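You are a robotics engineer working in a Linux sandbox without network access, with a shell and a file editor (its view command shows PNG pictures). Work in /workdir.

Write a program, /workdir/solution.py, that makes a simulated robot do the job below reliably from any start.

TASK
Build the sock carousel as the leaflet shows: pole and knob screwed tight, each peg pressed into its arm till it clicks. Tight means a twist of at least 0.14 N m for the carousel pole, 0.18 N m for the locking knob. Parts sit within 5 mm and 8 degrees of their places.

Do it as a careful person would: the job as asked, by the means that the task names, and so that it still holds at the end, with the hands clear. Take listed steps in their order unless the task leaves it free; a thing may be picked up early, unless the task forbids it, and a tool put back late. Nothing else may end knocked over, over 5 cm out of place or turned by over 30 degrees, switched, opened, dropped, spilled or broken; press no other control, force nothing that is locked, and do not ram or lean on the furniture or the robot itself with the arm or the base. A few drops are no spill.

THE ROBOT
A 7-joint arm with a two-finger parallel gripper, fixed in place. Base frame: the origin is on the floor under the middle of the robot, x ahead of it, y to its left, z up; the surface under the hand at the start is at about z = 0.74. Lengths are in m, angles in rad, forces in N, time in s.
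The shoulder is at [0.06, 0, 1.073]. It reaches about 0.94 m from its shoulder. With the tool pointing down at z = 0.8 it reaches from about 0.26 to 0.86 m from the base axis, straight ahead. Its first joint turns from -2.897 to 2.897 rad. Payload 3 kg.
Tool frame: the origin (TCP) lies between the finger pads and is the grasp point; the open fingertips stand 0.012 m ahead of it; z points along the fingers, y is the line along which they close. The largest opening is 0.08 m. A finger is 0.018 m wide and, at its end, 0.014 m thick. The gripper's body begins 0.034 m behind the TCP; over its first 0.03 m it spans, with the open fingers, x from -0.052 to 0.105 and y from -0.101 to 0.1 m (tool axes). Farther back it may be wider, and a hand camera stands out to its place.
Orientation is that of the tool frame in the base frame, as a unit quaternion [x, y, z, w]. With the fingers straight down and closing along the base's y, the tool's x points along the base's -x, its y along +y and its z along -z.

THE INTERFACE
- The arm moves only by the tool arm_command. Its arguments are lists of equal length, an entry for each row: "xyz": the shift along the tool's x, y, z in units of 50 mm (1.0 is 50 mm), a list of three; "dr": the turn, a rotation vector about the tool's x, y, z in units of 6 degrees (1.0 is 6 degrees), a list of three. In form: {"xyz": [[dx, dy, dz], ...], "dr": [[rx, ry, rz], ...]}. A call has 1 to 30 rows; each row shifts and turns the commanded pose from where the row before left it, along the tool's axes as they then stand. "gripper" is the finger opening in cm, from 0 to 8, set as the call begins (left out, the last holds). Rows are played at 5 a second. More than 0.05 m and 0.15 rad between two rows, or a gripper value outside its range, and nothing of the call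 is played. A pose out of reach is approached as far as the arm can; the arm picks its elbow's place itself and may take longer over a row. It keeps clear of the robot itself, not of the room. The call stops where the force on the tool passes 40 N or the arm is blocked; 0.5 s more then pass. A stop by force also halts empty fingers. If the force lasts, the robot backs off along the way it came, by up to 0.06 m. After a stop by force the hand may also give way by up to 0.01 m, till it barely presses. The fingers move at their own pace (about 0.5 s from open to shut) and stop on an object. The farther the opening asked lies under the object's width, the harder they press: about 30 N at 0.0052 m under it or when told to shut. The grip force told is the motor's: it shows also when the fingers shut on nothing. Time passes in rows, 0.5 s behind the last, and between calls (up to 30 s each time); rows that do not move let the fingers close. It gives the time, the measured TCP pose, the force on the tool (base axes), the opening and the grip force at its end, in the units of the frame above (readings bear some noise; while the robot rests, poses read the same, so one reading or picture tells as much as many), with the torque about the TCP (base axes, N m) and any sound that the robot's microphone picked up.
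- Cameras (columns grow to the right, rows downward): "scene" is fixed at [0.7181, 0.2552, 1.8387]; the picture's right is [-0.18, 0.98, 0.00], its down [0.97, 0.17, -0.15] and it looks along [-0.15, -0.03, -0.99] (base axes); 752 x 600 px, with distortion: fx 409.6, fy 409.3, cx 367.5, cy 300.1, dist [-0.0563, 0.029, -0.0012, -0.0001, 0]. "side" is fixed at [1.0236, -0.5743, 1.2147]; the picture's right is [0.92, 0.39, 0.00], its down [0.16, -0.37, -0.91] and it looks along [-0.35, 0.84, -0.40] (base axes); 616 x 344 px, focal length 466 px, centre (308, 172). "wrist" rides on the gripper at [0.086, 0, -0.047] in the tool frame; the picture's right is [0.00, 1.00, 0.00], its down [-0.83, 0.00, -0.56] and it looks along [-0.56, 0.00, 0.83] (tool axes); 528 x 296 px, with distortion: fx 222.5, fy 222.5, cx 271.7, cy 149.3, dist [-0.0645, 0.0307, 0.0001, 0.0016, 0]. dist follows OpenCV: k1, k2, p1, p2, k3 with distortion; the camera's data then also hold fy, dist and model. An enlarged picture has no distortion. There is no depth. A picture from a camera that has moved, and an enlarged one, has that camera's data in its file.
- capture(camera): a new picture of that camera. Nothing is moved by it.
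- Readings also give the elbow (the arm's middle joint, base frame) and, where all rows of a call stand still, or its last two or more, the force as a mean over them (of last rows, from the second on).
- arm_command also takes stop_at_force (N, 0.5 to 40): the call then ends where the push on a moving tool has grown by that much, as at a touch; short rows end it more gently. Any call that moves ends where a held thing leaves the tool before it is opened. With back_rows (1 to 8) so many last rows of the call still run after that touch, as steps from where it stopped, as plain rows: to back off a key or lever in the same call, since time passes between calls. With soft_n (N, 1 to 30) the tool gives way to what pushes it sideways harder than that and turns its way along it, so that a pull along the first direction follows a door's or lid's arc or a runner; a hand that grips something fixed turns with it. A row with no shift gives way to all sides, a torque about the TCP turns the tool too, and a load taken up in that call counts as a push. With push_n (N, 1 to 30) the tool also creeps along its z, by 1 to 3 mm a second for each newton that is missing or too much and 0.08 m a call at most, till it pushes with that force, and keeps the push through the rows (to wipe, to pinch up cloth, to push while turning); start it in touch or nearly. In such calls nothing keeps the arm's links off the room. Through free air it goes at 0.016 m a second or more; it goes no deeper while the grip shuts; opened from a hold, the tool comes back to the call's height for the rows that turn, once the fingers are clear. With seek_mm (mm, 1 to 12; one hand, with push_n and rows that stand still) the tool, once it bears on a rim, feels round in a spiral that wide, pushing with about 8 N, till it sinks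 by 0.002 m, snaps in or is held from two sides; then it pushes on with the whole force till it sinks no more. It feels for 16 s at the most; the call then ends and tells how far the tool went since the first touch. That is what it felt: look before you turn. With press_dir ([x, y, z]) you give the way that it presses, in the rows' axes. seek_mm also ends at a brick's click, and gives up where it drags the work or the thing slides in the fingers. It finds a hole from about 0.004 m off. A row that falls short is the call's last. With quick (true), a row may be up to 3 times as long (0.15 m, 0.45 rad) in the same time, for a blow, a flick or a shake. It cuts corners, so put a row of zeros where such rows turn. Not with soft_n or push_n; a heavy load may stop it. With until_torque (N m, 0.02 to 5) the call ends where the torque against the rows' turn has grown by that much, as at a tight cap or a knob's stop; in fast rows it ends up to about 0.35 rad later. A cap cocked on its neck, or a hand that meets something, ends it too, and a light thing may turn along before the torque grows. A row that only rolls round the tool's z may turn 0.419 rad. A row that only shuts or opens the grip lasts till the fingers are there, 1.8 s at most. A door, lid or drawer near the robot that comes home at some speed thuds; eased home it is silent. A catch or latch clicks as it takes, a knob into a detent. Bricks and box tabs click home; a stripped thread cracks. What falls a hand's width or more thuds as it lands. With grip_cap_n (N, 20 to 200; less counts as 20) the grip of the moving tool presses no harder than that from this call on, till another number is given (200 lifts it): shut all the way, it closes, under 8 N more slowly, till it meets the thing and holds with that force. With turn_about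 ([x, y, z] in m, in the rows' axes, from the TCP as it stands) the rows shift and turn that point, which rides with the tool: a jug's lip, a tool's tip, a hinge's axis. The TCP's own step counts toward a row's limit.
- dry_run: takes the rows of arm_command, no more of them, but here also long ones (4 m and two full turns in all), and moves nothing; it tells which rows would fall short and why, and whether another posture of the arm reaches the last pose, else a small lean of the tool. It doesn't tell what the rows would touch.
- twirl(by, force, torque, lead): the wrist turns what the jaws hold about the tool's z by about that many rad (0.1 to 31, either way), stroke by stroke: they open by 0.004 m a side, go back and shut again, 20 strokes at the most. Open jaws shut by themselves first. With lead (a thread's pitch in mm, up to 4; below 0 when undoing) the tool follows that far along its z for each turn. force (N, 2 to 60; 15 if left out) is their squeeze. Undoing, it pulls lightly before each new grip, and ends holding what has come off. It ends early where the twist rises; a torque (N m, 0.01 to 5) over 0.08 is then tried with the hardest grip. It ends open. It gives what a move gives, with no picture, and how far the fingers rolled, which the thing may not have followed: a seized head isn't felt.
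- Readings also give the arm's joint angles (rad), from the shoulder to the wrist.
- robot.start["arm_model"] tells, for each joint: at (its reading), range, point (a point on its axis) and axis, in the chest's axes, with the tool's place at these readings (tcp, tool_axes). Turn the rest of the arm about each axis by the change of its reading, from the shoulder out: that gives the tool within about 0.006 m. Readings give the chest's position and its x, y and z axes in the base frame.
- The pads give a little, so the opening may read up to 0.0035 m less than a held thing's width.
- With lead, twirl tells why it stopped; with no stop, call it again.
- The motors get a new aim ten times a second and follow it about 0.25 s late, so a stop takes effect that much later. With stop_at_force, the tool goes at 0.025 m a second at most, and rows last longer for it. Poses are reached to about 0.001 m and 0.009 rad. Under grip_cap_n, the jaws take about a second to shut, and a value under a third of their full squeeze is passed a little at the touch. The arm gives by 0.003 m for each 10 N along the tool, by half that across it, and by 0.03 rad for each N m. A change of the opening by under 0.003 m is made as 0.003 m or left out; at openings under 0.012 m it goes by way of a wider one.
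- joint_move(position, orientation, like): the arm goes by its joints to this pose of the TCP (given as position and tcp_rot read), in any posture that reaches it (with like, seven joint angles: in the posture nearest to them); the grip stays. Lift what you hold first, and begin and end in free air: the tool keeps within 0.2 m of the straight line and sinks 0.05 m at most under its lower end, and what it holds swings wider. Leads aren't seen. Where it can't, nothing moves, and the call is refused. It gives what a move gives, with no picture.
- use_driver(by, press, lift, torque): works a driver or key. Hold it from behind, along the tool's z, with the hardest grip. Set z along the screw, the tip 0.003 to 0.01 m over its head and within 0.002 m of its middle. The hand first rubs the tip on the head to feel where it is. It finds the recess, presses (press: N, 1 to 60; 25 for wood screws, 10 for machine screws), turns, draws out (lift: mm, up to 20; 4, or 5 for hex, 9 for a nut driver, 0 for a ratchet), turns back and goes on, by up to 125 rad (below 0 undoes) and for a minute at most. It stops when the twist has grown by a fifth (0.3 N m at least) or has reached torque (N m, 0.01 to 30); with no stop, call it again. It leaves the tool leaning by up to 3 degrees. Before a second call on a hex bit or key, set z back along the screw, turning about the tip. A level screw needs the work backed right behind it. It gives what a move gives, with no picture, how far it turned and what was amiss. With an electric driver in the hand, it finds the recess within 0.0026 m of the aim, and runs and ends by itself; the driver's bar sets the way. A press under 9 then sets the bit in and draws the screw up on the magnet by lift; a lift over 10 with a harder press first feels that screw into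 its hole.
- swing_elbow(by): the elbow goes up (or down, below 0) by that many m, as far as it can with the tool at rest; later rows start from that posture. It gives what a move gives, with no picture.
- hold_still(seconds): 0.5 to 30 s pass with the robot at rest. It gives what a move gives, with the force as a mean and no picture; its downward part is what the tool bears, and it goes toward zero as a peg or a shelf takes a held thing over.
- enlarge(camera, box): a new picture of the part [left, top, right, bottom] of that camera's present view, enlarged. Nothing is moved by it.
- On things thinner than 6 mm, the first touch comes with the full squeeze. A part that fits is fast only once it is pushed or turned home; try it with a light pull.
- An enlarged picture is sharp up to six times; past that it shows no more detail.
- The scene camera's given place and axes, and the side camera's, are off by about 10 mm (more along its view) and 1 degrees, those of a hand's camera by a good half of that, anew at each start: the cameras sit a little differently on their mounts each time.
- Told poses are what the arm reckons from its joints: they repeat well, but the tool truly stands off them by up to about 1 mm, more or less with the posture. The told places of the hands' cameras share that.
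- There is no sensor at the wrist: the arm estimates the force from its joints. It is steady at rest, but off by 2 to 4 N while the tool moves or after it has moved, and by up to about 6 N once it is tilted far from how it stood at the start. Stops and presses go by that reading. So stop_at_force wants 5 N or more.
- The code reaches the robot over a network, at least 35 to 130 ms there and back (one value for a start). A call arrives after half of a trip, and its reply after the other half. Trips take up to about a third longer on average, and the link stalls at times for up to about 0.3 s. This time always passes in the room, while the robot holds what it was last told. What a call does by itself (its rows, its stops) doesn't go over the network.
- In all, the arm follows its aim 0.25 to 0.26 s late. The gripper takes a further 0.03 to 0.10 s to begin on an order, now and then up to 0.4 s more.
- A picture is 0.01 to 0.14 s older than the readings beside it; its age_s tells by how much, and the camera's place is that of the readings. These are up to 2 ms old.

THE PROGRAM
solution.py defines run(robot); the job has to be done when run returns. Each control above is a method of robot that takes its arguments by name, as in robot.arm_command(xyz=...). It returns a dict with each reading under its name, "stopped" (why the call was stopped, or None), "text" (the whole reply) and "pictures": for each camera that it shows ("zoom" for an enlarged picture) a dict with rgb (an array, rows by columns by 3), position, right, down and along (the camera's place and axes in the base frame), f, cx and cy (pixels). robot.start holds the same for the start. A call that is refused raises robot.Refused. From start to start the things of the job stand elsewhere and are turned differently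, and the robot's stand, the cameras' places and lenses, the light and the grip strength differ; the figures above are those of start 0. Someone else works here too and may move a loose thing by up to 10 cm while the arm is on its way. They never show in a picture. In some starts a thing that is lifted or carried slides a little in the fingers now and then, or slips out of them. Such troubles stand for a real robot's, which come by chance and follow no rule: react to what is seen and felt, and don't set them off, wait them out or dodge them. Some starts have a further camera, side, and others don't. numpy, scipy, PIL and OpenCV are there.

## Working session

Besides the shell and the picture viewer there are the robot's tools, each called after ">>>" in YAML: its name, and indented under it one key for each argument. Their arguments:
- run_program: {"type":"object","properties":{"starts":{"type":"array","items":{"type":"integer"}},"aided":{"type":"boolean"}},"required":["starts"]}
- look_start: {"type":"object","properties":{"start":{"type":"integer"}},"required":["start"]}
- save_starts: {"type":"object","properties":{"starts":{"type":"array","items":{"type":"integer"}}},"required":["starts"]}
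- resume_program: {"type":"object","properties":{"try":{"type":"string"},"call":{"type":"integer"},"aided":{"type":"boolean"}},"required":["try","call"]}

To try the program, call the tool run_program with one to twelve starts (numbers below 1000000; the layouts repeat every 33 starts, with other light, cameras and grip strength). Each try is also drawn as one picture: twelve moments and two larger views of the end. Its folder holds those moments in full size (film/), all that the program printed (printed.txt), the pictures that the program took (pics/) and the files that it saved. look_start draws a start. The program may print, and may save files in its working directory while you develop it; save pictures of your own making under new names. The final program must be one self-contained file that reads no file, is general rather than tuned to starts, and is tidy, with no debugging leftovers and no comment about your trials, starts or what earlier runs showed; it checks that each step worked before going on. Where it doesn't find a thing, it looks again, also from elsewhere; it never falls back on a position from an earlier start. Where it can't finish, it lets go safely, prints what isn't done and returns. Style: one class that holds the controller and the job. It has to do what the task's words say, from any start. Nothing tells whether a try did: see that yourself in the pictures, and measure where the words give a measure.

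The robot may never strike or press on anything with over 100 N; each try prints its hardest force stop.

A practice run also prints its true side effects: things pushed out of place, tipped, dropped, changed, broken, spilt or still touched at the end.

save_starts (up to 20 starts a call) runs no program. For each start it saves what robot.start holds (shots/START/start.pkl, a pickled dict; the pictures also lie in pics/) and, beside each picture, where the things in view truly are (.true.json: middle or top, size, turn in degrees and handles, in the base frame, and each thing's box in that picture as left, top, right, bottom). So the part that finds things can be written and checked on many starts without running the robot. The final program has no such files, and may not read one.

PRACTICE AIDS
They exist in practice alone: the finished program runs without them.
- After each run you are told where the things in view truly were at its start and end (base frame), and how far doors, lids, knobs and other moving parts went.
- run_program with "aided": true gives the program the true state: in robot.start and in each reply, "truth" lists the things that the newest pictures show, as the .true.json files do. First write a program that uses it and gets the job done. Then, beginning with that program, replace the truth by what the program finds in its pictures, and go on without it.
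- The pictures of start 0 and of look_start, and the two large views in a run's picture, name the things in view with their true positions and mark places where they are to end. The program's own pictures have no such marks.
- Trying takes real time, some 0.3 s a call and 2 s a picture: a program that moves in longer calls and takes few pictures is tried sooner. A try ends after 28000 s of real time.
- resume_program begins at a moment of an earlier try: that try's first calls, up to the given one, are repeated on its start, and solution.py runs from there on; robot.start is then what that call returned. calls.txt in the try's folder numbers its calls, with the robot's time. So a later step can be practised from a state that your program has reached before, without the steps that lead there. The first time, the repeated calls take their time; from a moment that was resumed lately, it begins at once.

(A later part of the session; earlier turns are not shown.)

```bash
cd /workdir && cat src/60_plan.py src/70_job.py; cat x/dev.py x/full.py
```

```text
    # ------------------------------------------------------------ planning

    def clearance(self, path, opening, obstacles, joints=None):
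        """The hand's least gap along straight moves through the poses; the check ends at the first touch."""
        gap = self.room(path[0], opening, obstacles, joints)
        for start, end in zip(path, path[1:]):
            way = end[:3, 3] - start[:3, 3]
            for part in np.linspace(0, 1, int(np.linalg.norm(way) / (8 * MM)) + 2)[1:]:
                if gap < LEAST_GAP:
                    return gap
                gap = min(gap, self.room(shifted(end, (part - 1) * way), opening, obstacles))
        return gap

    def easiest(self, paths, opening, obstacles, extra=0.0):
        """The cost and the index of the path (a list of tool poses) with the least strain and slant that is clear."""
        paths, best = np.array(paths), (np.inf, None)
        costs = awkwardness(paths[:, 0]) + extra
        costs[self.above_ground(paths[:, 0], hand_corners(opening)) < LEAST_GAP] = np.inf
        usable = np.flatnonzero(np.isfinite(costs))
        if not len(usable):
            return best
        joints, strains = best_postures(paths[usable], 64)
        joints, costs = joints.reshape(len(usable), -1, 7), costs[usable] + strains.reshape(len(usable), -1).max(1)
        costs[np.abs(np.diff(joints[..., 6], axis=1)).max(1, initial=0) > 1.5] = np.inf
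        for k in np.argsort(costs):
            if costs[k] >= best[0]:
                break
            gap = self.clearance(paths[usable[k]], opening, obstacles, joints[k, 0])
            if gap >= LEAST_GAP and costs[k] + tightness(gap) < best[0]:
                best = costs[k] + tightness(gap), usable[k]
        return best

    @staticmethod
    def seat(socket):
        """The pose in which a part is let go in the socket."""
        if socket.base is None:
            return socket.seat
        T = socket.base.pose @ socket.seat
        return pose(T[:3, 3], about_z(bearing(T[:3, 0])))

    def placing(self, in_hand, width, socket, obstacles):
        """The best way to bring a part that is held like that into the socket, or None."""
        seats = [self.seat(socket) @ pose(rotation=about_z(2 * np.pi * k / socket.spins)) for k in range(socket.spins)]
        tools = np.array(seats) @ inverse(in_hand)
        paths = [[T, nudged(T, (0, 0, -RETREAT, 0, 0, 0)), T, shifted(T, (socket.depth + 15 * MM) * Z)] for T in tools]
        cost, k = self.easiest(paths, min(width + RELEASE, 0.08), obstacles)
        if k is None:
            return None
        if socket.base:
            nose = apply(inverse(self.mount) @ in_hand, JOINS[socket.kind].nose - [0 * Z, 10 * MM * Z])
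            cost += 1.5 * np.any(np.abs(pixels(self.wide, nose) - self.wide.size / 2) > self.wide.size / 2 - 10)
        return Record(cost=cost + socket.cost, socket=socket, tool=tools[k], seat=seats[k])

    def grasps(self, thing, neighbours):
        """The grasps of a thing that keep off the ground, cheapest first, with what it takes to check them further."""
        grasps = make_grasps(thing.kind, thing.pose)
        tools, costs = grasps.tools, grasps.costs + awkwardness(grasps.tools) + 0.4 * len(thing.misses)
        costs += np.minimum(0.4, 5 * np.linalg.norm(tools[:, :2, 3] - self.aim[:2, 3], axis=1))
        costs += 0.06 * (3 - np.einsum('nij,ij->n', tools[:, :3, :3], self.aim[:3, :3]))
        for miss in thing.misses:
            costs += (np.einsum('nij,ij->n', tools[:, :3, :3], miss[:3, :3]) > 2.9) & (np.abs(tools - miss)[:, :3, 3].max(1) < 8 * MM)
        for width in np.unique(grasps.widths):
            some = np.flatnonzero((grasps.widths == width) & np.isfinite(costs))
            costs[some[self.above_ground(tools[some], hand_corners(width + 5 * MM)) < LEAST_GAP]] = np.inf
        others = self.obstacles(neighbours, thing.pose[:3, 3]).data
        top = apply(thing.pose, SHAPES[thing.kind].corners)[:, 2].max()
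        grasps.thing, grasps.costs, grasps.order = thing, costs, np.argsort(costs)[:np.isfinite(costs).sum()]
        grasps.around = self.obstacles([thing, *neighbours], thing.pose[:3, 3])
        grasps.overhead = cKDTree(np.vstack([others[others[:, 2] > top + 4 * MM], np.zeros(3)]))
        grasps.strains, grasps.ways = {}, {}
        return grasps

    def grasp_strain(self, grasps, k):
        """The arm's strain in a grasp; infinite if the hand has no room there."""
        if k not in grasps.strains:
            tool, opening, grasps.strains[k] = grasps.tools[k], grasps.widths[k] + 5 * MM, np.inf
            if opening < 0.08 and self.room(tool, opening, grasps.around) >= LEAST_GAP:
                (joints,), (cost,) = best_postures(tool, 64)
                if np.isfinite(cost) and self.room(tool, opening, grasps.around, joints) >= LEAST_GAP:
                    grasps.strains[k] = cost
        return grasps.strains[k]

    def way_out(self, grasps, k):
        """The best clear path from a grasp up into the open, which also serves to get there; or None."""
        thing, tool, best = grasps.thing, grasps.tools[k], None
        ahead, exits = unit(np.cross(tool[:3, 1], Z)), [(0, [0.06 * Z])]
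        if not (thing.kind == 'peg' and thing.pose[2, 2] > 0.9):
            exits += [(0.3, [-0.04 * tool[:3, 2], 0.04 * Z])] * int(-0.99 < tool[2, 2] < -0.5)
            exits += [(0.6 + abs(side), [rise * Z, side * ahead, 0.06 * Z])
                      for side in (0.025, -0.025, 0.05, -0.05, 0.08, -0.08) for rise in (0.003, 0.011)]
        load = apply(grasps.gripped[k], SHAPES[thing.kind].cloud[::4])
        for cost, steps in exits:
            if best and cost >= best.cost:
                break
            offsets = np.cumsum([np.zeros(3)] + steps, axis=0)
            swept = np.vstack([np.linspace(a, b, 12) for a, b in zip(offsets, offsets[1:])])
            path = [shifted(tool, offset) for offset in offsets]
            if grasps.overhead.query(load + swept[:, None], distance_upper_bound=4 * MM)[0].min() < 4 * MM:
                continue
            for spare, penalty in ((5, 0.7), (9, 0.25), (14, 0)):
                opening = min(grasps.widths[k] + spare * MM, 0.08)
                gap = self.clearance(path, opening, grasps.around)
                if min(gap, self.above_ground(tool[None], hand_corners(opening))[0]) < LEAST_GAP:
                    break
                if (not best or cost + penalty + tightness(gap) < best.cost) and np.isfinite(best_postures(path, 64)[1]).all():
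                    best = Record(cost=cost + penalty + tightness(gap), path=path, opening=opening)
        return best

    def best_plan(self, choices, sockets, placings, bound=12):
        """The cheapest of the things' grasps that leads to one of the sockets; placings keeps what was worked out."""
        best, least = None, min((socket.cost for socket in sockets), default=np.inf)
        for grasps in choices:
            obstacles = self.obstacles(self.others(grasps.thing))
            for k in grasps.order:
                if grasps.costs[k] + least >= bound:
                    break
                if grasps.rough[k] and sockets[0].base or grasps.costs[k] + self.grasp_strain(grasps, k) + least >= bound:
                    continue
                in_hand, cost = inverse(grasps.tools[k]) @ grasps.gripped[k], grasps.costs[k] + grasps.strains[k]
                for socket in sockets:
                    held = np.append(20 * in_hand[:3, 2 if socket.spins > 5 else 0:3], 250 * in_hand[:3, 3])
                    key = id(socket), tuple(np.rint(held).astype(int))
                    if cost + socket.cost >= bound:
                        continue
                    if key not in placings:
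                        placings[key] = self.placing(in_hand, grasps.widths[k], socket, obstacles)
                    if not placings[key] or cost + placings[key].cost >= bound:
                        continue
                    if k not in grasps.ways:
                        grasps.ways[k] = self.way_out(grasps, k)
                    way = grasps.ways[k]
                    if way and cost + placings[key].cost + way.cost < bound:
                        bound = cost + placings[key].cost + way.cost
                        best = Record(cost=bound, thing=grasps.thing, width=grasps.widths[k], rough=grasps.rough[k],
                                      in_hand=in_hand, opening=way.opening, path=way.path, socket=socket)
        return best

    def open_sockets(self, kind):
        """The sockets that wait for such a part, the farthest first."""
        waiting = [socket for socket in self.sockets if socket.kind == kind]
        return sorted(waiting, key=lambda socket: -np.linalg.norm(apply(self.seat(socket), 0.05 * X)[:2]))

    def resting_places(self, thing, placings):
        """Free places to put a part down on, turned so that a new grasp takes it to the carousel."""
        fixed = [other for other in self.things if other.kind in ('foot', 'peg tray', 'arm tray')]
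        outline = ConvexHull(np.vstack([apply(other.pose, SHAPES[other.kind].corners)[:, :2] for other in fixed]))
        spots = np.stack(np.meshgrid(*np.linspace(outline.min_bound, outline.max_bound, 60).T, [TABLE]), -1).reshape(-1, 3)
        spots[:, 2] = self.ground(spots)
        spots = spots[spots[:, 2] <= TRAY_FLOOR]
        neighbours, cloud, places = self.others(thing), SHAPES[thing.kind].cloud, []
        points = self.obstacles(neighbours).data
        taken, tall = cKDTree(points[::2, :2]), cKDTree(points[points[:, 2] > TABLE + 0.03, :2])
        worth = 0.4 * np.minimum(tall.query(spots[:, :2])[0], 0.15) - 0.02 * np.linalg.norm(spots - thing.pose[:3, 3], axis=1)
        worth -= 0.15 * np.abs(np.linalg.norm(spots[:, :2], axis=1) - 0.66)
        for yaw in np.arange(0, 360, 30) * DEG:
            turned = pose(rotation=about_z(yaw)) @ STANCES[thing.kind][0].rest
            covers = spots[:, None, :2] + apply(turned, cloud[::len(cloud) // 40])[:, :2]
            space = np.minimum(taken.query(covers, distance_upper_bound=0.05)[0].min(1), 0.05)
            inside = (covers @ outline.equations[:, :2].T + outline.equations[:, 2]).max((1, 2)) < 0
            merit = np.where(inside & (space > 8 * MM), worth + space, -np.inf)
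            part = Record(kind=thing.kind, pose=shifted(turned, spots[merit.argmax()]), misses=[])
            plan = merit.max() > -1 and self.best_plan([self.grasps(part, neighbours)], self.open_sockets(thing.kind), placings, 6)
            if plan:
                places.append(Record(kind=thing.kind, base=None, seat=shifted(part.pose, 1.5 * MM * Z), depth=0.03, spins=1, cost=plan.cost))
        return sorted(places, key=lambda place: place.cost)

    def plan(self, kind):
        """Chooses a part and a grasp: one that leads straight to a socket, or else to a place for a new grasp."""
        self.search(kind)
        loose, placings = self.known(kind, False), {}
        choices = [self.grasps(thing, self.others(thing)) for thing in loose]
        direct = None
        for socket in self.open_sockets(kind):
            direct = self.best_plan(choices, [socket], placings, direct.cost if direct else 12) or direct
            if direct and (direct.cost < 3.2 or kind == 'peg' and direct.thing.pose[2, 2] > 0.9):
                return direct
        places = [place for place in self.resting_places(loose[0], placings) if not direct or place.cost < direct.cost - 1.5]
        plan = self.best_plan(choices, places, placings) or direct
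        if not plan:  # lying pegs that are in the way can be shoved aside
            firm = [other for other in self.things if other.kind != 'peg' or other.pose[2, 2] > 0.9]
            plan = self.best_plan([self.grasps(thing, [other for other in firm if other is not thing]) for thing in loose], places, placings)
        if not plan:
            raise RuntimeError(f'no grasp reaches the {kind}')
        return plan

    # ------------------------------------------------------------ handling parts

    def pick(self, kind):
        """Takes a part after a close look at it, and returns the socket that the grasp was chosen for."""
        view = None
        for _ in range(6):
            plan = self.plan(kind)
            thing, start = plan.thing, plan.path[-1]
            near = np.linalg.norm(start[:3, 3] - self.aim[:3, 3]) < 0.025 and np.linalg.norm(turn_between(start, self.aim)) < 25 * DEG
            if near and thing.view is view:
                break
            self.grip(plan.opening)
            self.travel(start)
            view = self.look(self.middle(thing), 0.1 if kind in ('pole', 'arm') else 0.055)
            self.observe(view, [kind])
        thing.misses.append(plan.path[0])
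        self.move(start, gripper=100 * plan.opening)
        if not self.follow(plan.path[-2::-1], step=0.01, stop_at_force=9) and np.linalg.norm(self.tool[:3, 3] - plan.path[0][:3, 3]) > 3 * MM:
            self.follow(plan.path[1:])
            raise RuntimeError(f'the fingers met something on their way to the {kind}')
        self.grip(0)
        if not (4 * MM if plan.rough else plan.width - 5.5 * MM) < self.reply['opening'] < plan.width + 4 * MM:
            self.grip(plan.opening)
            self.follow(plan.path[1:])
            raise RuntimeError(f'the fingers did not close on the {kind}')
        thing.in_hand = inverse(self.tool) @ plan.path[0] @ plan.in_hand
        thing.in_hand[1, 3] = plan.in_hand[1, 3]
        thing.width, self.held = self.reply['opening'] if plan.rough else plan.width, thing
        self.move(*plan.path[1:], step=0.01, stop_at_force=15)
        return plan.socket

    def fit_held(self, view):
        """Measures how the held part sits in the fingers."""
        thing = self.held
        for shift, pivot, reach in (((1.5, 0.5, 1.5), 3, 3), ((6, 0.7, 6), 12, 12)):
            frame = self.tool @ pose(rotation=turn(90 * DEG * X))
            result = self.fit([thing], [view], np.array(shift)[[0, 2, 1]], (1, 1.5), pivot, reach, frame)
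            if result.match > 0.6:
                thing.pose = result.motion @ thing.pose
                thing.in_hand = inverse(self.tool) @ thing.pose
                return True
        return False

    def fit_base(self, base, view):
        """Measures where the part of the carousel is that takes the next part."""
        for slack in (1.5, 5):
            if base.kind == 'arm':
                result, moved = self.fit([base], [view], slack, 1.5, 1, 2 * slack, base.pose @ pose(RING_RADIUS * X)), [base]
            else:
                spin = 2 * slack if base.kind == 'hub' else 0.01
                result, moved = self.fit([base], [view], (slack, slack, 0.7), 0.01, spin, 2 * slack, base.pose), self.carousel()
            if result.match > 0.5:
                for thing in moved:
                    thing.pose = result.motion @ thing.pose
                return True
        return False

    def seated_tool(self, placing):
        """The tool's pose that puts the held part, as it now sits in the fingers, into its socket."""
< truncated lines 246-269 >
...        goal = self.seated_tool(placing)
            self.settle(shifted(goal, (join.depth + gap) * Z))
        if self.lower(goal, beyond) > 3 * MM:
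            down = (self.aim[:3, :3].T @ -Z).tolist()
            self.command([(0, 0, 0)] * 2, [(0, 0, 0)] * 2, push_n=6, seek_mm=3, press_dir=down)
            goal[:2, 3] = self.tool[:2, 3]
            if self.lower(goal, beyond) > 3 * MM:
                self.follow([shifted(goal, (join.depth + 15 * MM) * Z)])
                raise RuntimeError(f'the {thing.kind} does not go in')

    def release(self):
        thing, self.held = self.held, None
        self.grip(thing.width + RELEASE)
        self.follow([nudged(self.tool, (0, 0, -RETREAT, 0, 0, 0))], step=0.02)
        return thing

    def put_down(self, placing):
        self.travel(shifted(placing.tool, placing.socket.depth * Z))
        self.lower(placing.tool, 0)
        self.release().misses = []

    def attach(self, kind):
        """Brings one part of that kind into its socket, by way of a new grasp if need be, and returns it."""
        for _ in range(3):
            sockets = self.open_sockets(kind) if self.held else [self.pick(kind)]
            placing = self.first_placing(sockets) or self.first_placing(self.open_sockets(kind)) or self.first_placing(self.resting_places(self.held, {}))
            if not placing:
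                raise RuntimeError(f'there is nowhere to put the {kind}')
            if placing.socket.base is None:
                self.put_down(placing)
                continue
            self.insert(placing)
            thing = self.release()
            self.check_seated(thing, placing.socket)
            self.sockets = [socket for socket in self.sockets if socket is not placing.socket]
            self.add_to_carousel(thing)
            return thing
        raise RuntimeError(f'the {kind} could not be brought to the carousel')

    def first_placing(self, sockets):
        thing, obstacles = self.held, self.obstacles()
        return next(filter(None, (self.placing(thing.in_hand, thing.width, socket, obstacles) for socket in sockets)), None)

    def check_seated(self, thing, socket):
        """Looks whether the part that was let go has stayed in its socket."""
        seat = self.seat(socket)
        if thing.kind == 'arm':
            seat = seat @ pose(25 * MM * X, turn(3.5 * DEG * Y)) @ pose(-25 * MM * X)
        elif thing.kind == 'hub':
            seat = pose(seat[:3, 3], about_z(bearing(thing.pose[:3, 0])))
        elif thing.kind == 'peg':
            seat = pose(seat[:3, 3] - 13.5 * MM * Z, thing.pose[:3, :3])
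        else:
            seat = pose(seat[:3, 3])
        thing.pose = seat
        view = self.look(self.middle(thing), 0.07)
        result = self.fit([thing], [view], (1, 1, 6 if thing.kind == 'peg' else 1), 2 if thing.kind in ('arm', 'peg') else 0.3, 2, 6)
        if result.match < 0.45:
            self.forget(thing)
            raise RuntimeError(f'the {thing.kind} has not stayed in its place')
        thing.pose = result.motion @ thing.pose

    def add_to_carousel(self, base):
        """Counts the thing as part of the carousel and opens the sockets that it has."""
        base.attached = True
        for kind, join in JOINS.items():
            for k in range(5 if kind == 'arm' else 1) if join.base == base.kind else ():
                yaw = bearing(base.pose[:3, 3]) + HUB_YAW - bearing(base.pose[:3, 0]) if kind == 'hub' else k * 72 * DEG
                self.sockets.append(Record(kind=kind, base=base, seat=pose(join.seat, about_z(yaw)), depth=join.depth, spins=join.spins, cost=0))

    def locate_carousel(self):
        """Finds the carousel anew, for it may have been shifted or turned."""
        foot = self.known('foot')[0]
        self.view_from(foot.pose[:3, 3] + 0.1 * Z, 0.36)
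        view = self.look(foot.pose[:3, 3] + 0.1 * Z, 0.2)
        parts, best = self.carousel(), None
        poses, centre = [thing.pose for thing in parts], pose(foot.pose[:3, 3])
        for spin in np.arange(-30, 37, 12) * DEG if self.known('hub', True) else [0]:
            guess = centre @ pose(rotation=about_z(spin)) @ inverse(centre)
            for thing, T in zip(parts, poses):
                thing.pose = guess @ T
            result = self.fit([thing for thing in parts if thing.kind in ('foot', 'hub', 'arm')], [view], (6, 6, 0.3), 0.01, 4, 15, centre)
            if best is None or result.match > best[0]:
                best = result.match, result.motion @ guess
        for thing, T in zip(parts, poses):
            thing.pose = best[1] @ T if best[0] > 0.4 else T

    # ------------------------------------------------------------ fastening

    def reach_over(self, thing, height, opening, pitches=(0,), stroke=0.0):
        """Goes to near a point on the thing's axis, looks, and returns the tool's pose for that point."""
        point = thing.pose[:3, 3] + height * Z
        tools = [[pose(point, facing_down(azimuth - part * stroke, pitch * DEG)) for part in (0, 0.5, 1)]
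                 for azimuth in np.arange(0, 360, 15) * DEG for pitch in pitches]
        nearness = [0.03 * np.linalg.norm(turn_between(self.aim, path[0])) ** 2 for path in tools]
        k = self.easiest([[shifted(T, 0.02 * Z) for T in path] for path in tools], opening, self.obstacles(self.others(thing)), nearness)[1]
        if k is None:
            raise RuntimeError(f'the {thing.kind} is out of reach')
        self.grip(opening)
        self.travel(nudged(tools[k][0], (0, 0, -RETREAT, 0, 0, 0)))
        return tools[k][0][:3, :3]

    def measure(self, thing, height):
        """Refits a part of the carousel that is being screwed down. Returns how high it stands over the table."""
        view = self.look(thing.pose[:3, 3] + height * Z, 0.06)
        for slack in (2, 7):
            result = self.fit([thing], [view], (slack, slack, 2.5), 0.01, 0.01, 2 * slack)
            if result.match > 0.55:
                for part in self.carousel():
                    part.pose = shifted(part.pose, result.values[:3] * (1, 1, part is thing))
                return thing.pose[2, 3] - TABLE
        self.locate_carousel()
        raise RuntimeError(f'the {thing.kind} is not seen on the carousel')

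    def twirl(self, thing, height, opening, **options):
        """Spins a part down its thread from above. Returns how far the fingers rolled and whether it turned tight."""
        axes = self.reach_over(thing, height, opening)
        self.measure(thing, height)
        goal = pose(thing.pose[:3, 3] + height * Z, axes)
        self.settle(shifted(goal, 0.025 * Z))
        if self.lower(goal, 0) > 3 * MM:
            raise RuntimeError(f'the fingers do not get round the {thing.kind}')
        self.settle(goal)
        reply = self.note(self.robot.twirl(lead=THREAD_PITCH, **options))
        self.aim = self.tool
        thing.pose = shifted(thing.pose, (self.tool[2, 3] - goal[2, 3]) * Z)
        self.grip(opening)
        self.move(shifted(self.aim, RETREAT * Z))
        return reply['fingers rolled'], 'rose to the torque' in reply['text']

    def screw_pole(self, pole):
        """Spins the pole down by its spindle to just short of the thread's end and tightens it by its collar."""
        for _ in range(5):
            if pole.turns > 0.2:
                rolled, _ = self.twirl(pole, 0.152, 0.026, by=2 * np.pi * (pole.turns - 0.1), force=15)
                pole.turns = 0
            if self.tighten_pole(pole):
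                pole.pose[2, 3] = TABLE + 30 * MM
                return
            pole.turns = (self.measure(pole, 0.119) - 30.5 * MM) / (THREAD_PITCH * MM)
        raise RuntimeError('the pole does not turn tight')

    def tighten_pole(self, pole, stroke=60 * DEG, step=3 * DEG):
        """One stroke about the pole with a slanted grip on its collar. Returns whether the twist rose well above the bare hand's."""
        axes = self.reach_over(pole, 0.119, 0.05, (50, 55), stroke + 4 * step)
        self.measure(pole, 0.119)
        centre = pole.pose[:3, 3] + 0.119 * Z
        self.move(nudged(pose(centre, axes), (0, 0, -2 * MM, 0, 0, 0)), step=0.01, stop_at_force=9)
        twists, tight = [], False
        for count in range(1, int(stroke / step) + 5):
            self.move(nudged(pose(centre, about_z(-count * step) @ axes), (0, 0, -2 * MM, 0, 0, 0)))
            twists.append(self.reply['wrist_torque'][2])
            if count == 4:
                self.grip(0)
            tight = count >= 8 and np.mean(twists[-4:]) > np.mean(twists[:4]) + 0.22
            if tight:
                break
        self.grip(0.05)
        self.move(nudged(self.aim, (0, 0, -RETREAT, 0, 0, 0)))
        return tight

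    def screw_knob(self, knob):
        """Spins the knob down until it turns no further at well over the twist that is asked for."""
        for _ in range(6):
            rolled, tight = self.twirl(knob, 0.019, 0.052, by=min(31, 2 * np.pi * knob.turns + 1.5), force=12, torque=0.3)
            knob.turns = max(0.0, knob.turns - abs(rolled) / (2 * np.pi))
            if tight and knob.turns < 0.5:
                for arm in self.known('arm', True):
                    arm.pose = pose(arm.pose[:3, 3] * (1, 1, 0) + (TABLE + 156.8 * MM) * Z, about_z(bearing(arm.pose[:3, 0])) @ turn(1.5 * DEG * Y))
                self.locate_carousel()
                return
        raise RuntimeError('the knob does not turn tight')

    def press_peg(self, peg):
        """Presses the peg down with the shut fingertips till it clicks."""
        clicks = self.clicks
        axes = self.reach_over(peg, 0.072, 0, (0, 15, -15, 30, -30))
        head = apply(peg.pose, 0.06 * Z)
        goal = pose(head - 0.012 * axes[:, 2], axes)
        self.settle(shifted(goal, 0.01 * Z))
        self.lower(goal, 0.02)
        for _ in range(16):
            if self.clicks > clicks or self.reply['wrist_force'][2] > 30:
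                break
            self.move(shifted(self.aim, -1.5 * MM * Z))
        self.move(shifted(self.aim, 0.04 * Z), step=0.01)
        if self.clicks == clicks:
            raise RuntimeError('the peg does not click')

    # ------------------------------------------------------------ the whole job

    def persist(self, step, *arguments, tries=8):
        """Runs a step, and again after backing off where it goes wrong."""
        for remaining in reversed(range(tries)):
            try:
                return step(*arguments)
            except (RuntimeError, self.robot.Refused) as error:
                if not remaining:
                    raise RuntimeError(error)

    def build(self):
        fastenings = {'pole': self.screw_pole, 'knob': self.screw_knob, 'peg': self.press_peg}
        try:
            self.persist(self.survey, tries=3)
            for kind, count in PART_COUNTS.items():
                for _ in range(count):
                    part = self.persist(self.attach, kind)
                    part.turns = THREAD_TURNS.get(kind)
                    if kind in fastenings:
                        self.persist(fastenings[kind], part, tries=3)
            print('The carousel is built.')
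        except RuntimeError as error:
            print(f'The carousel is not finished: {error}.')
        self.follow([shifted(self.aim, 0.08 * Z)])


# ---- development wrapper (not part of the final program)
import pickle,time,copy
np.set_printoptions(precision=4,suppress=True,linewidth=170)
_dbg=open('debug.txt','w')
def dbg(*a): print(*a,file=_dbg,flush=True)
class Dev(CarouselBuilder):
    def __init__(self,robot):
        self.log=[];self.errors=[];self.quiet=False;self.calls=0;self.truth=robot.start.get('truth')
        super().__init__(robot)
    def note(self,r):
        super().note(r)
        if r.get('truth'): self.truth=r['truth']
        known=('time_s','position','tcp_rot','wrist_','opening','grasp_force','joint','elbow','chest','mean force')
        extra=[l[:110] for l in r['text'].split('\n') if l and not l.startswith(known)]
        self.calls+=1;dbg('   .%d'%self.calls,r['time_s'],np.round(np.array(r['position'])*1e3,1),'F',r['wrist_force'],'Mz',r['wrist_torque'][2],'o',r['opening'],'q',np.round(self.joints,1).tolist(),*extra)
        return r
    def look(self,target,half):
        v=super().look(target,half);v.n=len(self.log);v.fits=[]
        self.log.append(dict(view=v,error=self.camera_error,tool=self.tool,truth=self.truth,things=[(t.kind,t.pose) for t in self.things]));dbg('look',v.n);return v
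    def fit(self,things,views,*a,**k):
        r=super().fit(things,views,*a,**k);T=r.motion@things[0].pose
        if not self.quiet: dbg('  fit',things[0].kind,[v.n for v in views],'match',np.round(r.matches,2),'n',r.count,np.round(r.values[:3]*1e3,1),np.round(r.values[3:]/DEG,1),'at',np.round(T[:3,3]*1e3,1),'tilt %.1f'%(np.arccos(min(1,T[2,2]))/DEG))
        if not self.quiet: views[-1].fits+=[(t.kind,inverse(self.camera(views[-1]))@r.motion@t.pose,r.match) for t in things]
        return r
    def discover(self,view,*a):
        self.quiet=True;t=super().discover(view,*a);self.quiet=False
        if t: dbg('  found',t.kind,np.round(self.middle(t)*1e3,1),'tilt %.0f merit %.2f'%(np.arccos(min(1,t.pose[2,2]))/DEG,t.merit));view.fits.append((t.kind,inverse(self.camera(view))@t.pose,t.merit))
        return t
    def plan(self,kind):
        p=super().plan(kind);T=p.path[0]
        dbg('  plan',kind,np.round(self.middle(p.thing)*1e3),'c%.1f slant %.0f lean %.0f w%.0f o%.0f'%(p.cost,np.arccos(-T[2,2])/DEG,np.arcsin(T[2,1])/DEG,p.width/MM,p.opening/MM),'rough' if p.rough else '','stage' if p.socket.base is None else '',len(p.path),'in_hand',np.round(p.in_hand[:3,3]*1e3,1));return p
    def calibrate(self,foot):
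        super().calibrate(foot);dbg('  cal',np.round(self.camera_error[:3,3]*1e3,1),np.round(turn_between(np.eye(4),self.camera_error)/DEG,2),foot.pose[:3,3])
    def save(self):
        for e in self.log: e['view']=copy.copy(e['view']);e['view'].smooth=None
        pickle.dump(self.log,open('log.pkl','wb'))
def _trace(name):
    f=getattr(Dev,name)
    def g(self,*a,**k):
        dbg('>',name,*[x.kind if hasattr(x,'kind') else x for x in a if isinstance(x,(str,int,float)) or hasattr(x,'kind')]);t=time.process_time()
        try: return f(self,*a,**k)
        except Exception as e:
            if not hasattr(e,'told'): e.told=1;dbg('!',name,repr(e)[:200]);self.errors.append('%s@%d: %s'%(name,self.reply['time_s'],str(e)[:60]))
            raise
        finally:
            if time.process_time()-t>3: dbg('<',name,'cpu %.1f'%(time.process_time()-t))
    setattr(Dev,name,g)
for _n in 'travel jump view_from observe survey calibrate pick put_down attach insert release check_seated screw_pole tighten_pole twirl screw_knob press_peg locate_carousel plan shove'.split():
    if hasattr(Dev,_n): _trace(_n)
def run(robot):
    c=Dev(robot)
    try: c.build()
    finally:
        c.save();print('t',c.reply['time_s'],'cpu %.0f'%time.process_time(),c.errors[:6])
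```

```bash
cd /workdir && sed -n 55,95p src/70_job.py; cat lib.py dset.py lv.py t.py t2.py
```

```text
                    thing.pose = result.motion @ thing.pose
                return True
        return False

    def seated_tool(self, placing):
        """The tool's pose that puts the held part, as it now sits in the fingers, into its socket."""
        thing, seat = self.held, self.seat(placing.socket)
        if placing.socket.spins > 1:
            axes = placing.tool[:3, :3] @ thing.in_hand[:3, :3]
            seat = pose(seat[:3, 3], least_turn(axes[:, 2], Z) @ axes)
        return seat @ inverse(thing.in_hand)

    def lower(self, goal, beyond):
        """Goes down to goal, and that far beyond, till the touch. Returns how high over goal it ends."""
        self.follow([shifted(goal, -beyond * Z)], step=0.005, stop_at_force=7)
        return self.tool[2, 3] - goal[2, 3]

    def insert(self, placing):
        """Lines the held part up with its socket by sight and lets it in, feeling for the hole if need be."""
        thing, socket = self.held, placing.socket
        join, beyond = JOINS[thing.kind], 0 if thing.kind == 'peg' else 3 * MM
        self.travel(shifted(placing.tool, (join.depth + 15 * MM) * Z))
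        for gap in (8 * MM, 3 * MM):
            view = self.look(apply(thing.pose, join.nose), 0.06)
            if not self.fit_held(view):
                raise RuntimeError(f'the {thing.kind} is not seen in the fingers')
            if not self.fit_base(socket.base, view):
                self.locate_carousel()
                raise RuntimeError(f'the {socket.base.kind} is not seen under the {thing.kind}')
            goal = self.seated_tool(placing)
            self.settle(shifted(goal, (join.depth + gap) * Z))
        if self.lower(goal, beyond) > 3 * MM:
            down = (self.aim[:3, :3].T @ -Z).tolist()
            self.command([(0, 0, 0)] * 2, [(0, 0, 0)] * 2, push_n=6, seek_mm=3, press_dir=down)
            goal[:2, 3] = self.tool[:2, 3]
            if self.lower(goal, beyond) > 3 * MM:
                self.follow([shifted(goal, (join.depth + 15 * MM) * Z)])
                raise RuntimeError(f'the {thing.kind} does not go in')

    def release(self):
        thing, self.held = self.held, None
import glob,pickle,json,time,sys
open('/tmp/all.py','w').write(_s:=''.join(open(_f).read() for _f in sorted(glob.glob('/workdir/src/[0-8]*.py'))));exec(compile(_s,'/tmp/all.py','exec'))
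np.set_printoptions(precision=4,suppress=True,linewidth=170)
def draw(view,items,scale=1,label=''):
    im=cv2.resize(view.rgb,None,fx=scale,fy=scale,interpolation=cv2.INTER_CUBIC)
    for it in items:
        shape,T=it[:2]
        p,n,s=expected_edges(shape,T,view,it[2] if len(it)>2 else ())
        for w in pixels(view,apply(T,p)): cv2.circle(im,tuple(np.rint(((w+.5)*scale-.5)*16).astype(int)),12,(255,255,0) if shape.colour!='white' else (255,0,0),-1,cv2.LINE_AA,4)
    cv2.putText(im,label,(3,14),0,.5,(0,255,255),1)
    return im
def sheet(ims,cols,out='/workdir/v/a.png'):
    h=max(i.shape[0] for i in ims);w=max(i.shape[1] for i in ims);M=np.zeros((h*((len(ims)+cols-1)//cols),w*cols,3),np.uint8)
    for k,i in enumerate(ims): M[k//cols*h:k//cols*h+i.shape[0],k%cols*w:k%cols*w+i.shape[1]]=i
    cv2.imwrite(out,M[...,::-1])
from lib import *
def load(s):
    d=pickle.load(open(f'/workdir/data/{s}.pkl','rb'))
    for e in d:
        v=make_view(e['pic']);e['view']=v
        e['cam']=v.told if e['name'].startswith('scene') else v.told@d[-1]['fix']
    return d
def get(d,name):
    r=[e for e in d if e['name']==name];return r[0] if r else None
def truth(d):
    th={}
    for e in d:
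        for t in e['truth'] or []: th[(t['name'],tuple(t['centre']))]=t
    return list(th.values())
def alltruth(s):
    import ortho
    th={}
    for t in ortho.things(s)+truth(load(s)): th[(t['name'],tuple(np.round(t['centre'],2)))]=t
    return list(th.values())
MOUNT=pose([.0863,-.0003,-.0466],np.array([[0,1,0],[-.8269,0,-.5623],[-.5623,0,.8269]]).T)
class Off(CarouselBuilder):
    def __init__(self,err=np.eye(4)):
        self.things=[];self.sockets=[];self.held=None;self.aim=pose((.5,.3,1.1),facing_down(np.pi));self.wide=Record(f=222.5,centre=np.array([271.,149]),size=np.array([528,296]));self.camera_error=err;self.mount=MOUNT
def revive(v,opening=80):
    v.smooth=cv2.GaussianBlur(v.rgb.astype(np.float32),(0,0),.8)
    if not hasattr(v,'fingers'): v.fingers=make_shape('black',finger_solids(opening,1)+finger_solids(opening,-1),spacing=50)
    return v
CENTRE={'arm':(.083,0,.011),'pole':(0,0,.086),'peg':(0,0,.03),'hub':(0,0,.02),'knob':(0,0,.016),'foot':(0,0,.021),'leaflet':(0,0,.133),'arm tray':(0,0,.006),'peg tray':(0,0,.027)}
NAMES={'arm':'carousel arm','pole':'carousel pole','peg':'swivel peg','hub':'slotted hub','knob':'locking knob','foot':'weighted carousel foot','leaflet':'leaflet','arm tray':'arm tray','peg tray':'peg tray'}
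def compare(kind,T,th):
    c=apply(T,CENTRE[kind]);cand=[t for t in th if NAMES[kind] in t['name']]
    if not cand: return 'notruth',0
    t=min(cand,key=lambda t:np.linalg.norm(c-t['centre']));d=(c-t['centre'])/MM
    tilt=np.arccos(T[2,2])/DEG;s='%s d%s'%(kind,np.round(d).astype(int).tolist())
    if kind in('arm','leaflet','arm tray','peg tray'): s+=' y%.0f'%wrapped(bearing(T[:3,0])/DEG-t['yaw'],180 if kind=='arm tray' else 360)
    if kind in('peg','pole'): s+=' t%.0f/%d'%(tilt,t['tilt'])
    return s,np.linalg.norm(d)
def fixtures(c,th):
    for k in FIXTURES:
        for t in th:
            if NAMES[k] in t['name']:
                T=pose(t['centre'][:2]+[TABLE],about_z(t['yaw']*DEG));c.things.append(Record(kind=k,pose=T,attached=False,view=None,failures=0));break
from dset import *
# usage: lv.py RUN n n n ...  -> views with their fits
L=pickle.load(open(f'runs/{sys.argv[1]}/log.pkl','rb'));ims=[]
for n in map(int,sys.argv[2:]):
    v=revive(L[n]['view']);last={}
    for k,T,m in v.fits: last[(k,tuple(np.round(T[:3,3]/.03)))]=(k,T,m)
    ims.append(draw(v,[(SHAPES[k],T) for k,T,m in last.values()],1,f'{n}'))
sheet(ims,3 if len(ims)!=4 else 2)
from dset import *
def scene(s):
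    th=alltruth(s);d=load(s);c=Off(d[-1]['fix']);fixtures(c,th)
    for name in ('arms','pegs2','pegs0','pegs1'):
        if get(d,name): c.observe(revive(get(d,name)['view']))
    return c,th
def desc(p,pl):
    T=p.path[0];G=inverse(p.in_hand)
    return 'c%.1f sl%d/%d w%d+%d%s'%(p.cost,np.arccos(-T[2,2])/DEG,np.arccos(-pl.tool[2,2])/DEG,p.width/MM,round((p.opening-p.width)/MM),'' if len(p.path)==2 else ' x%d'%len(p.path))
if __name__=='__main__':
  for s in map(int,sys.argv[1:]):
    c=Off();c.things=pickle.load(open('data/scenes.pkl','rb'))[s];out=[];[setattr(t,'misses',[]) for t in c.things];c.add_to_carousel(c.known('foot')[0]);t0=time.time()
    c.search=lambda k:None
    for kind,n in PART_COUNTS.items():
        o=[];t1=time.time()
        if not c.open_sockets(kind): break
        for _ in range(min(n,len(c.known(kind)))):
            try:
                for tr in range(3):
                    p=c.plan(kind);t=p.thing;t.in_hand=p.in_hand;t.width=p.width;c.held=t;pl=c.first_placing([p.socket]);c.held=None
                    o.append(desc(p,pl)+('' if p.socket.base else ' ROUGH' if p.rough else ' STAGE'));t.pose=pl.seat.copy()
                    if p.socket.base: break
            except RuntimeError as e: o.append('NONE');break
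            if kind=='pole': t.pose=pose(t.pose[:3,3]-.005*Z)
            if kind=='peg': t.pose[2,3]-=.0145
            c.sockets=[k for k in c.sockets if k is not p.socket];c.add_to_carousel(t)
        if kind in('pole','peg') or max(o,default='z')>'c1.3' or 'NONE' in o: out.append(kind+' %.0fs: '%(time.time()-t1)+', '.join([a for a in o if a>'c1' or a=='NONE'] if kind!='arm' or 'NONE' in o or 'STAGE' in str(o) else [max(o)]))
    print(s,'%.0fs'%(time.time()-t0),' | '.join(out),flush=True)
from dset import *
L=pickle.load(open('runs/022_start11/log.pkl','rb'));ims=[]
for n in (10,13):
    e=L[n];v=revive(e['view']);cam=v.told@e['error']
    P=[T for k,T in e['things'] if k=='pole'][0]
    raw=np.clip((v.rgb.astype(float)-60)*2.2,0,255).astype(np.uint8);v.rgb=raw
    for items in ([],[(SHAPES['pole'],inverse(cam)@P)],[(SHAPES[k],T) for k,T,m in v.fits if k=='pole']):
        ims.append(draw(v,items,2.2)[150:,400:780])
sheet(ims,3)
```

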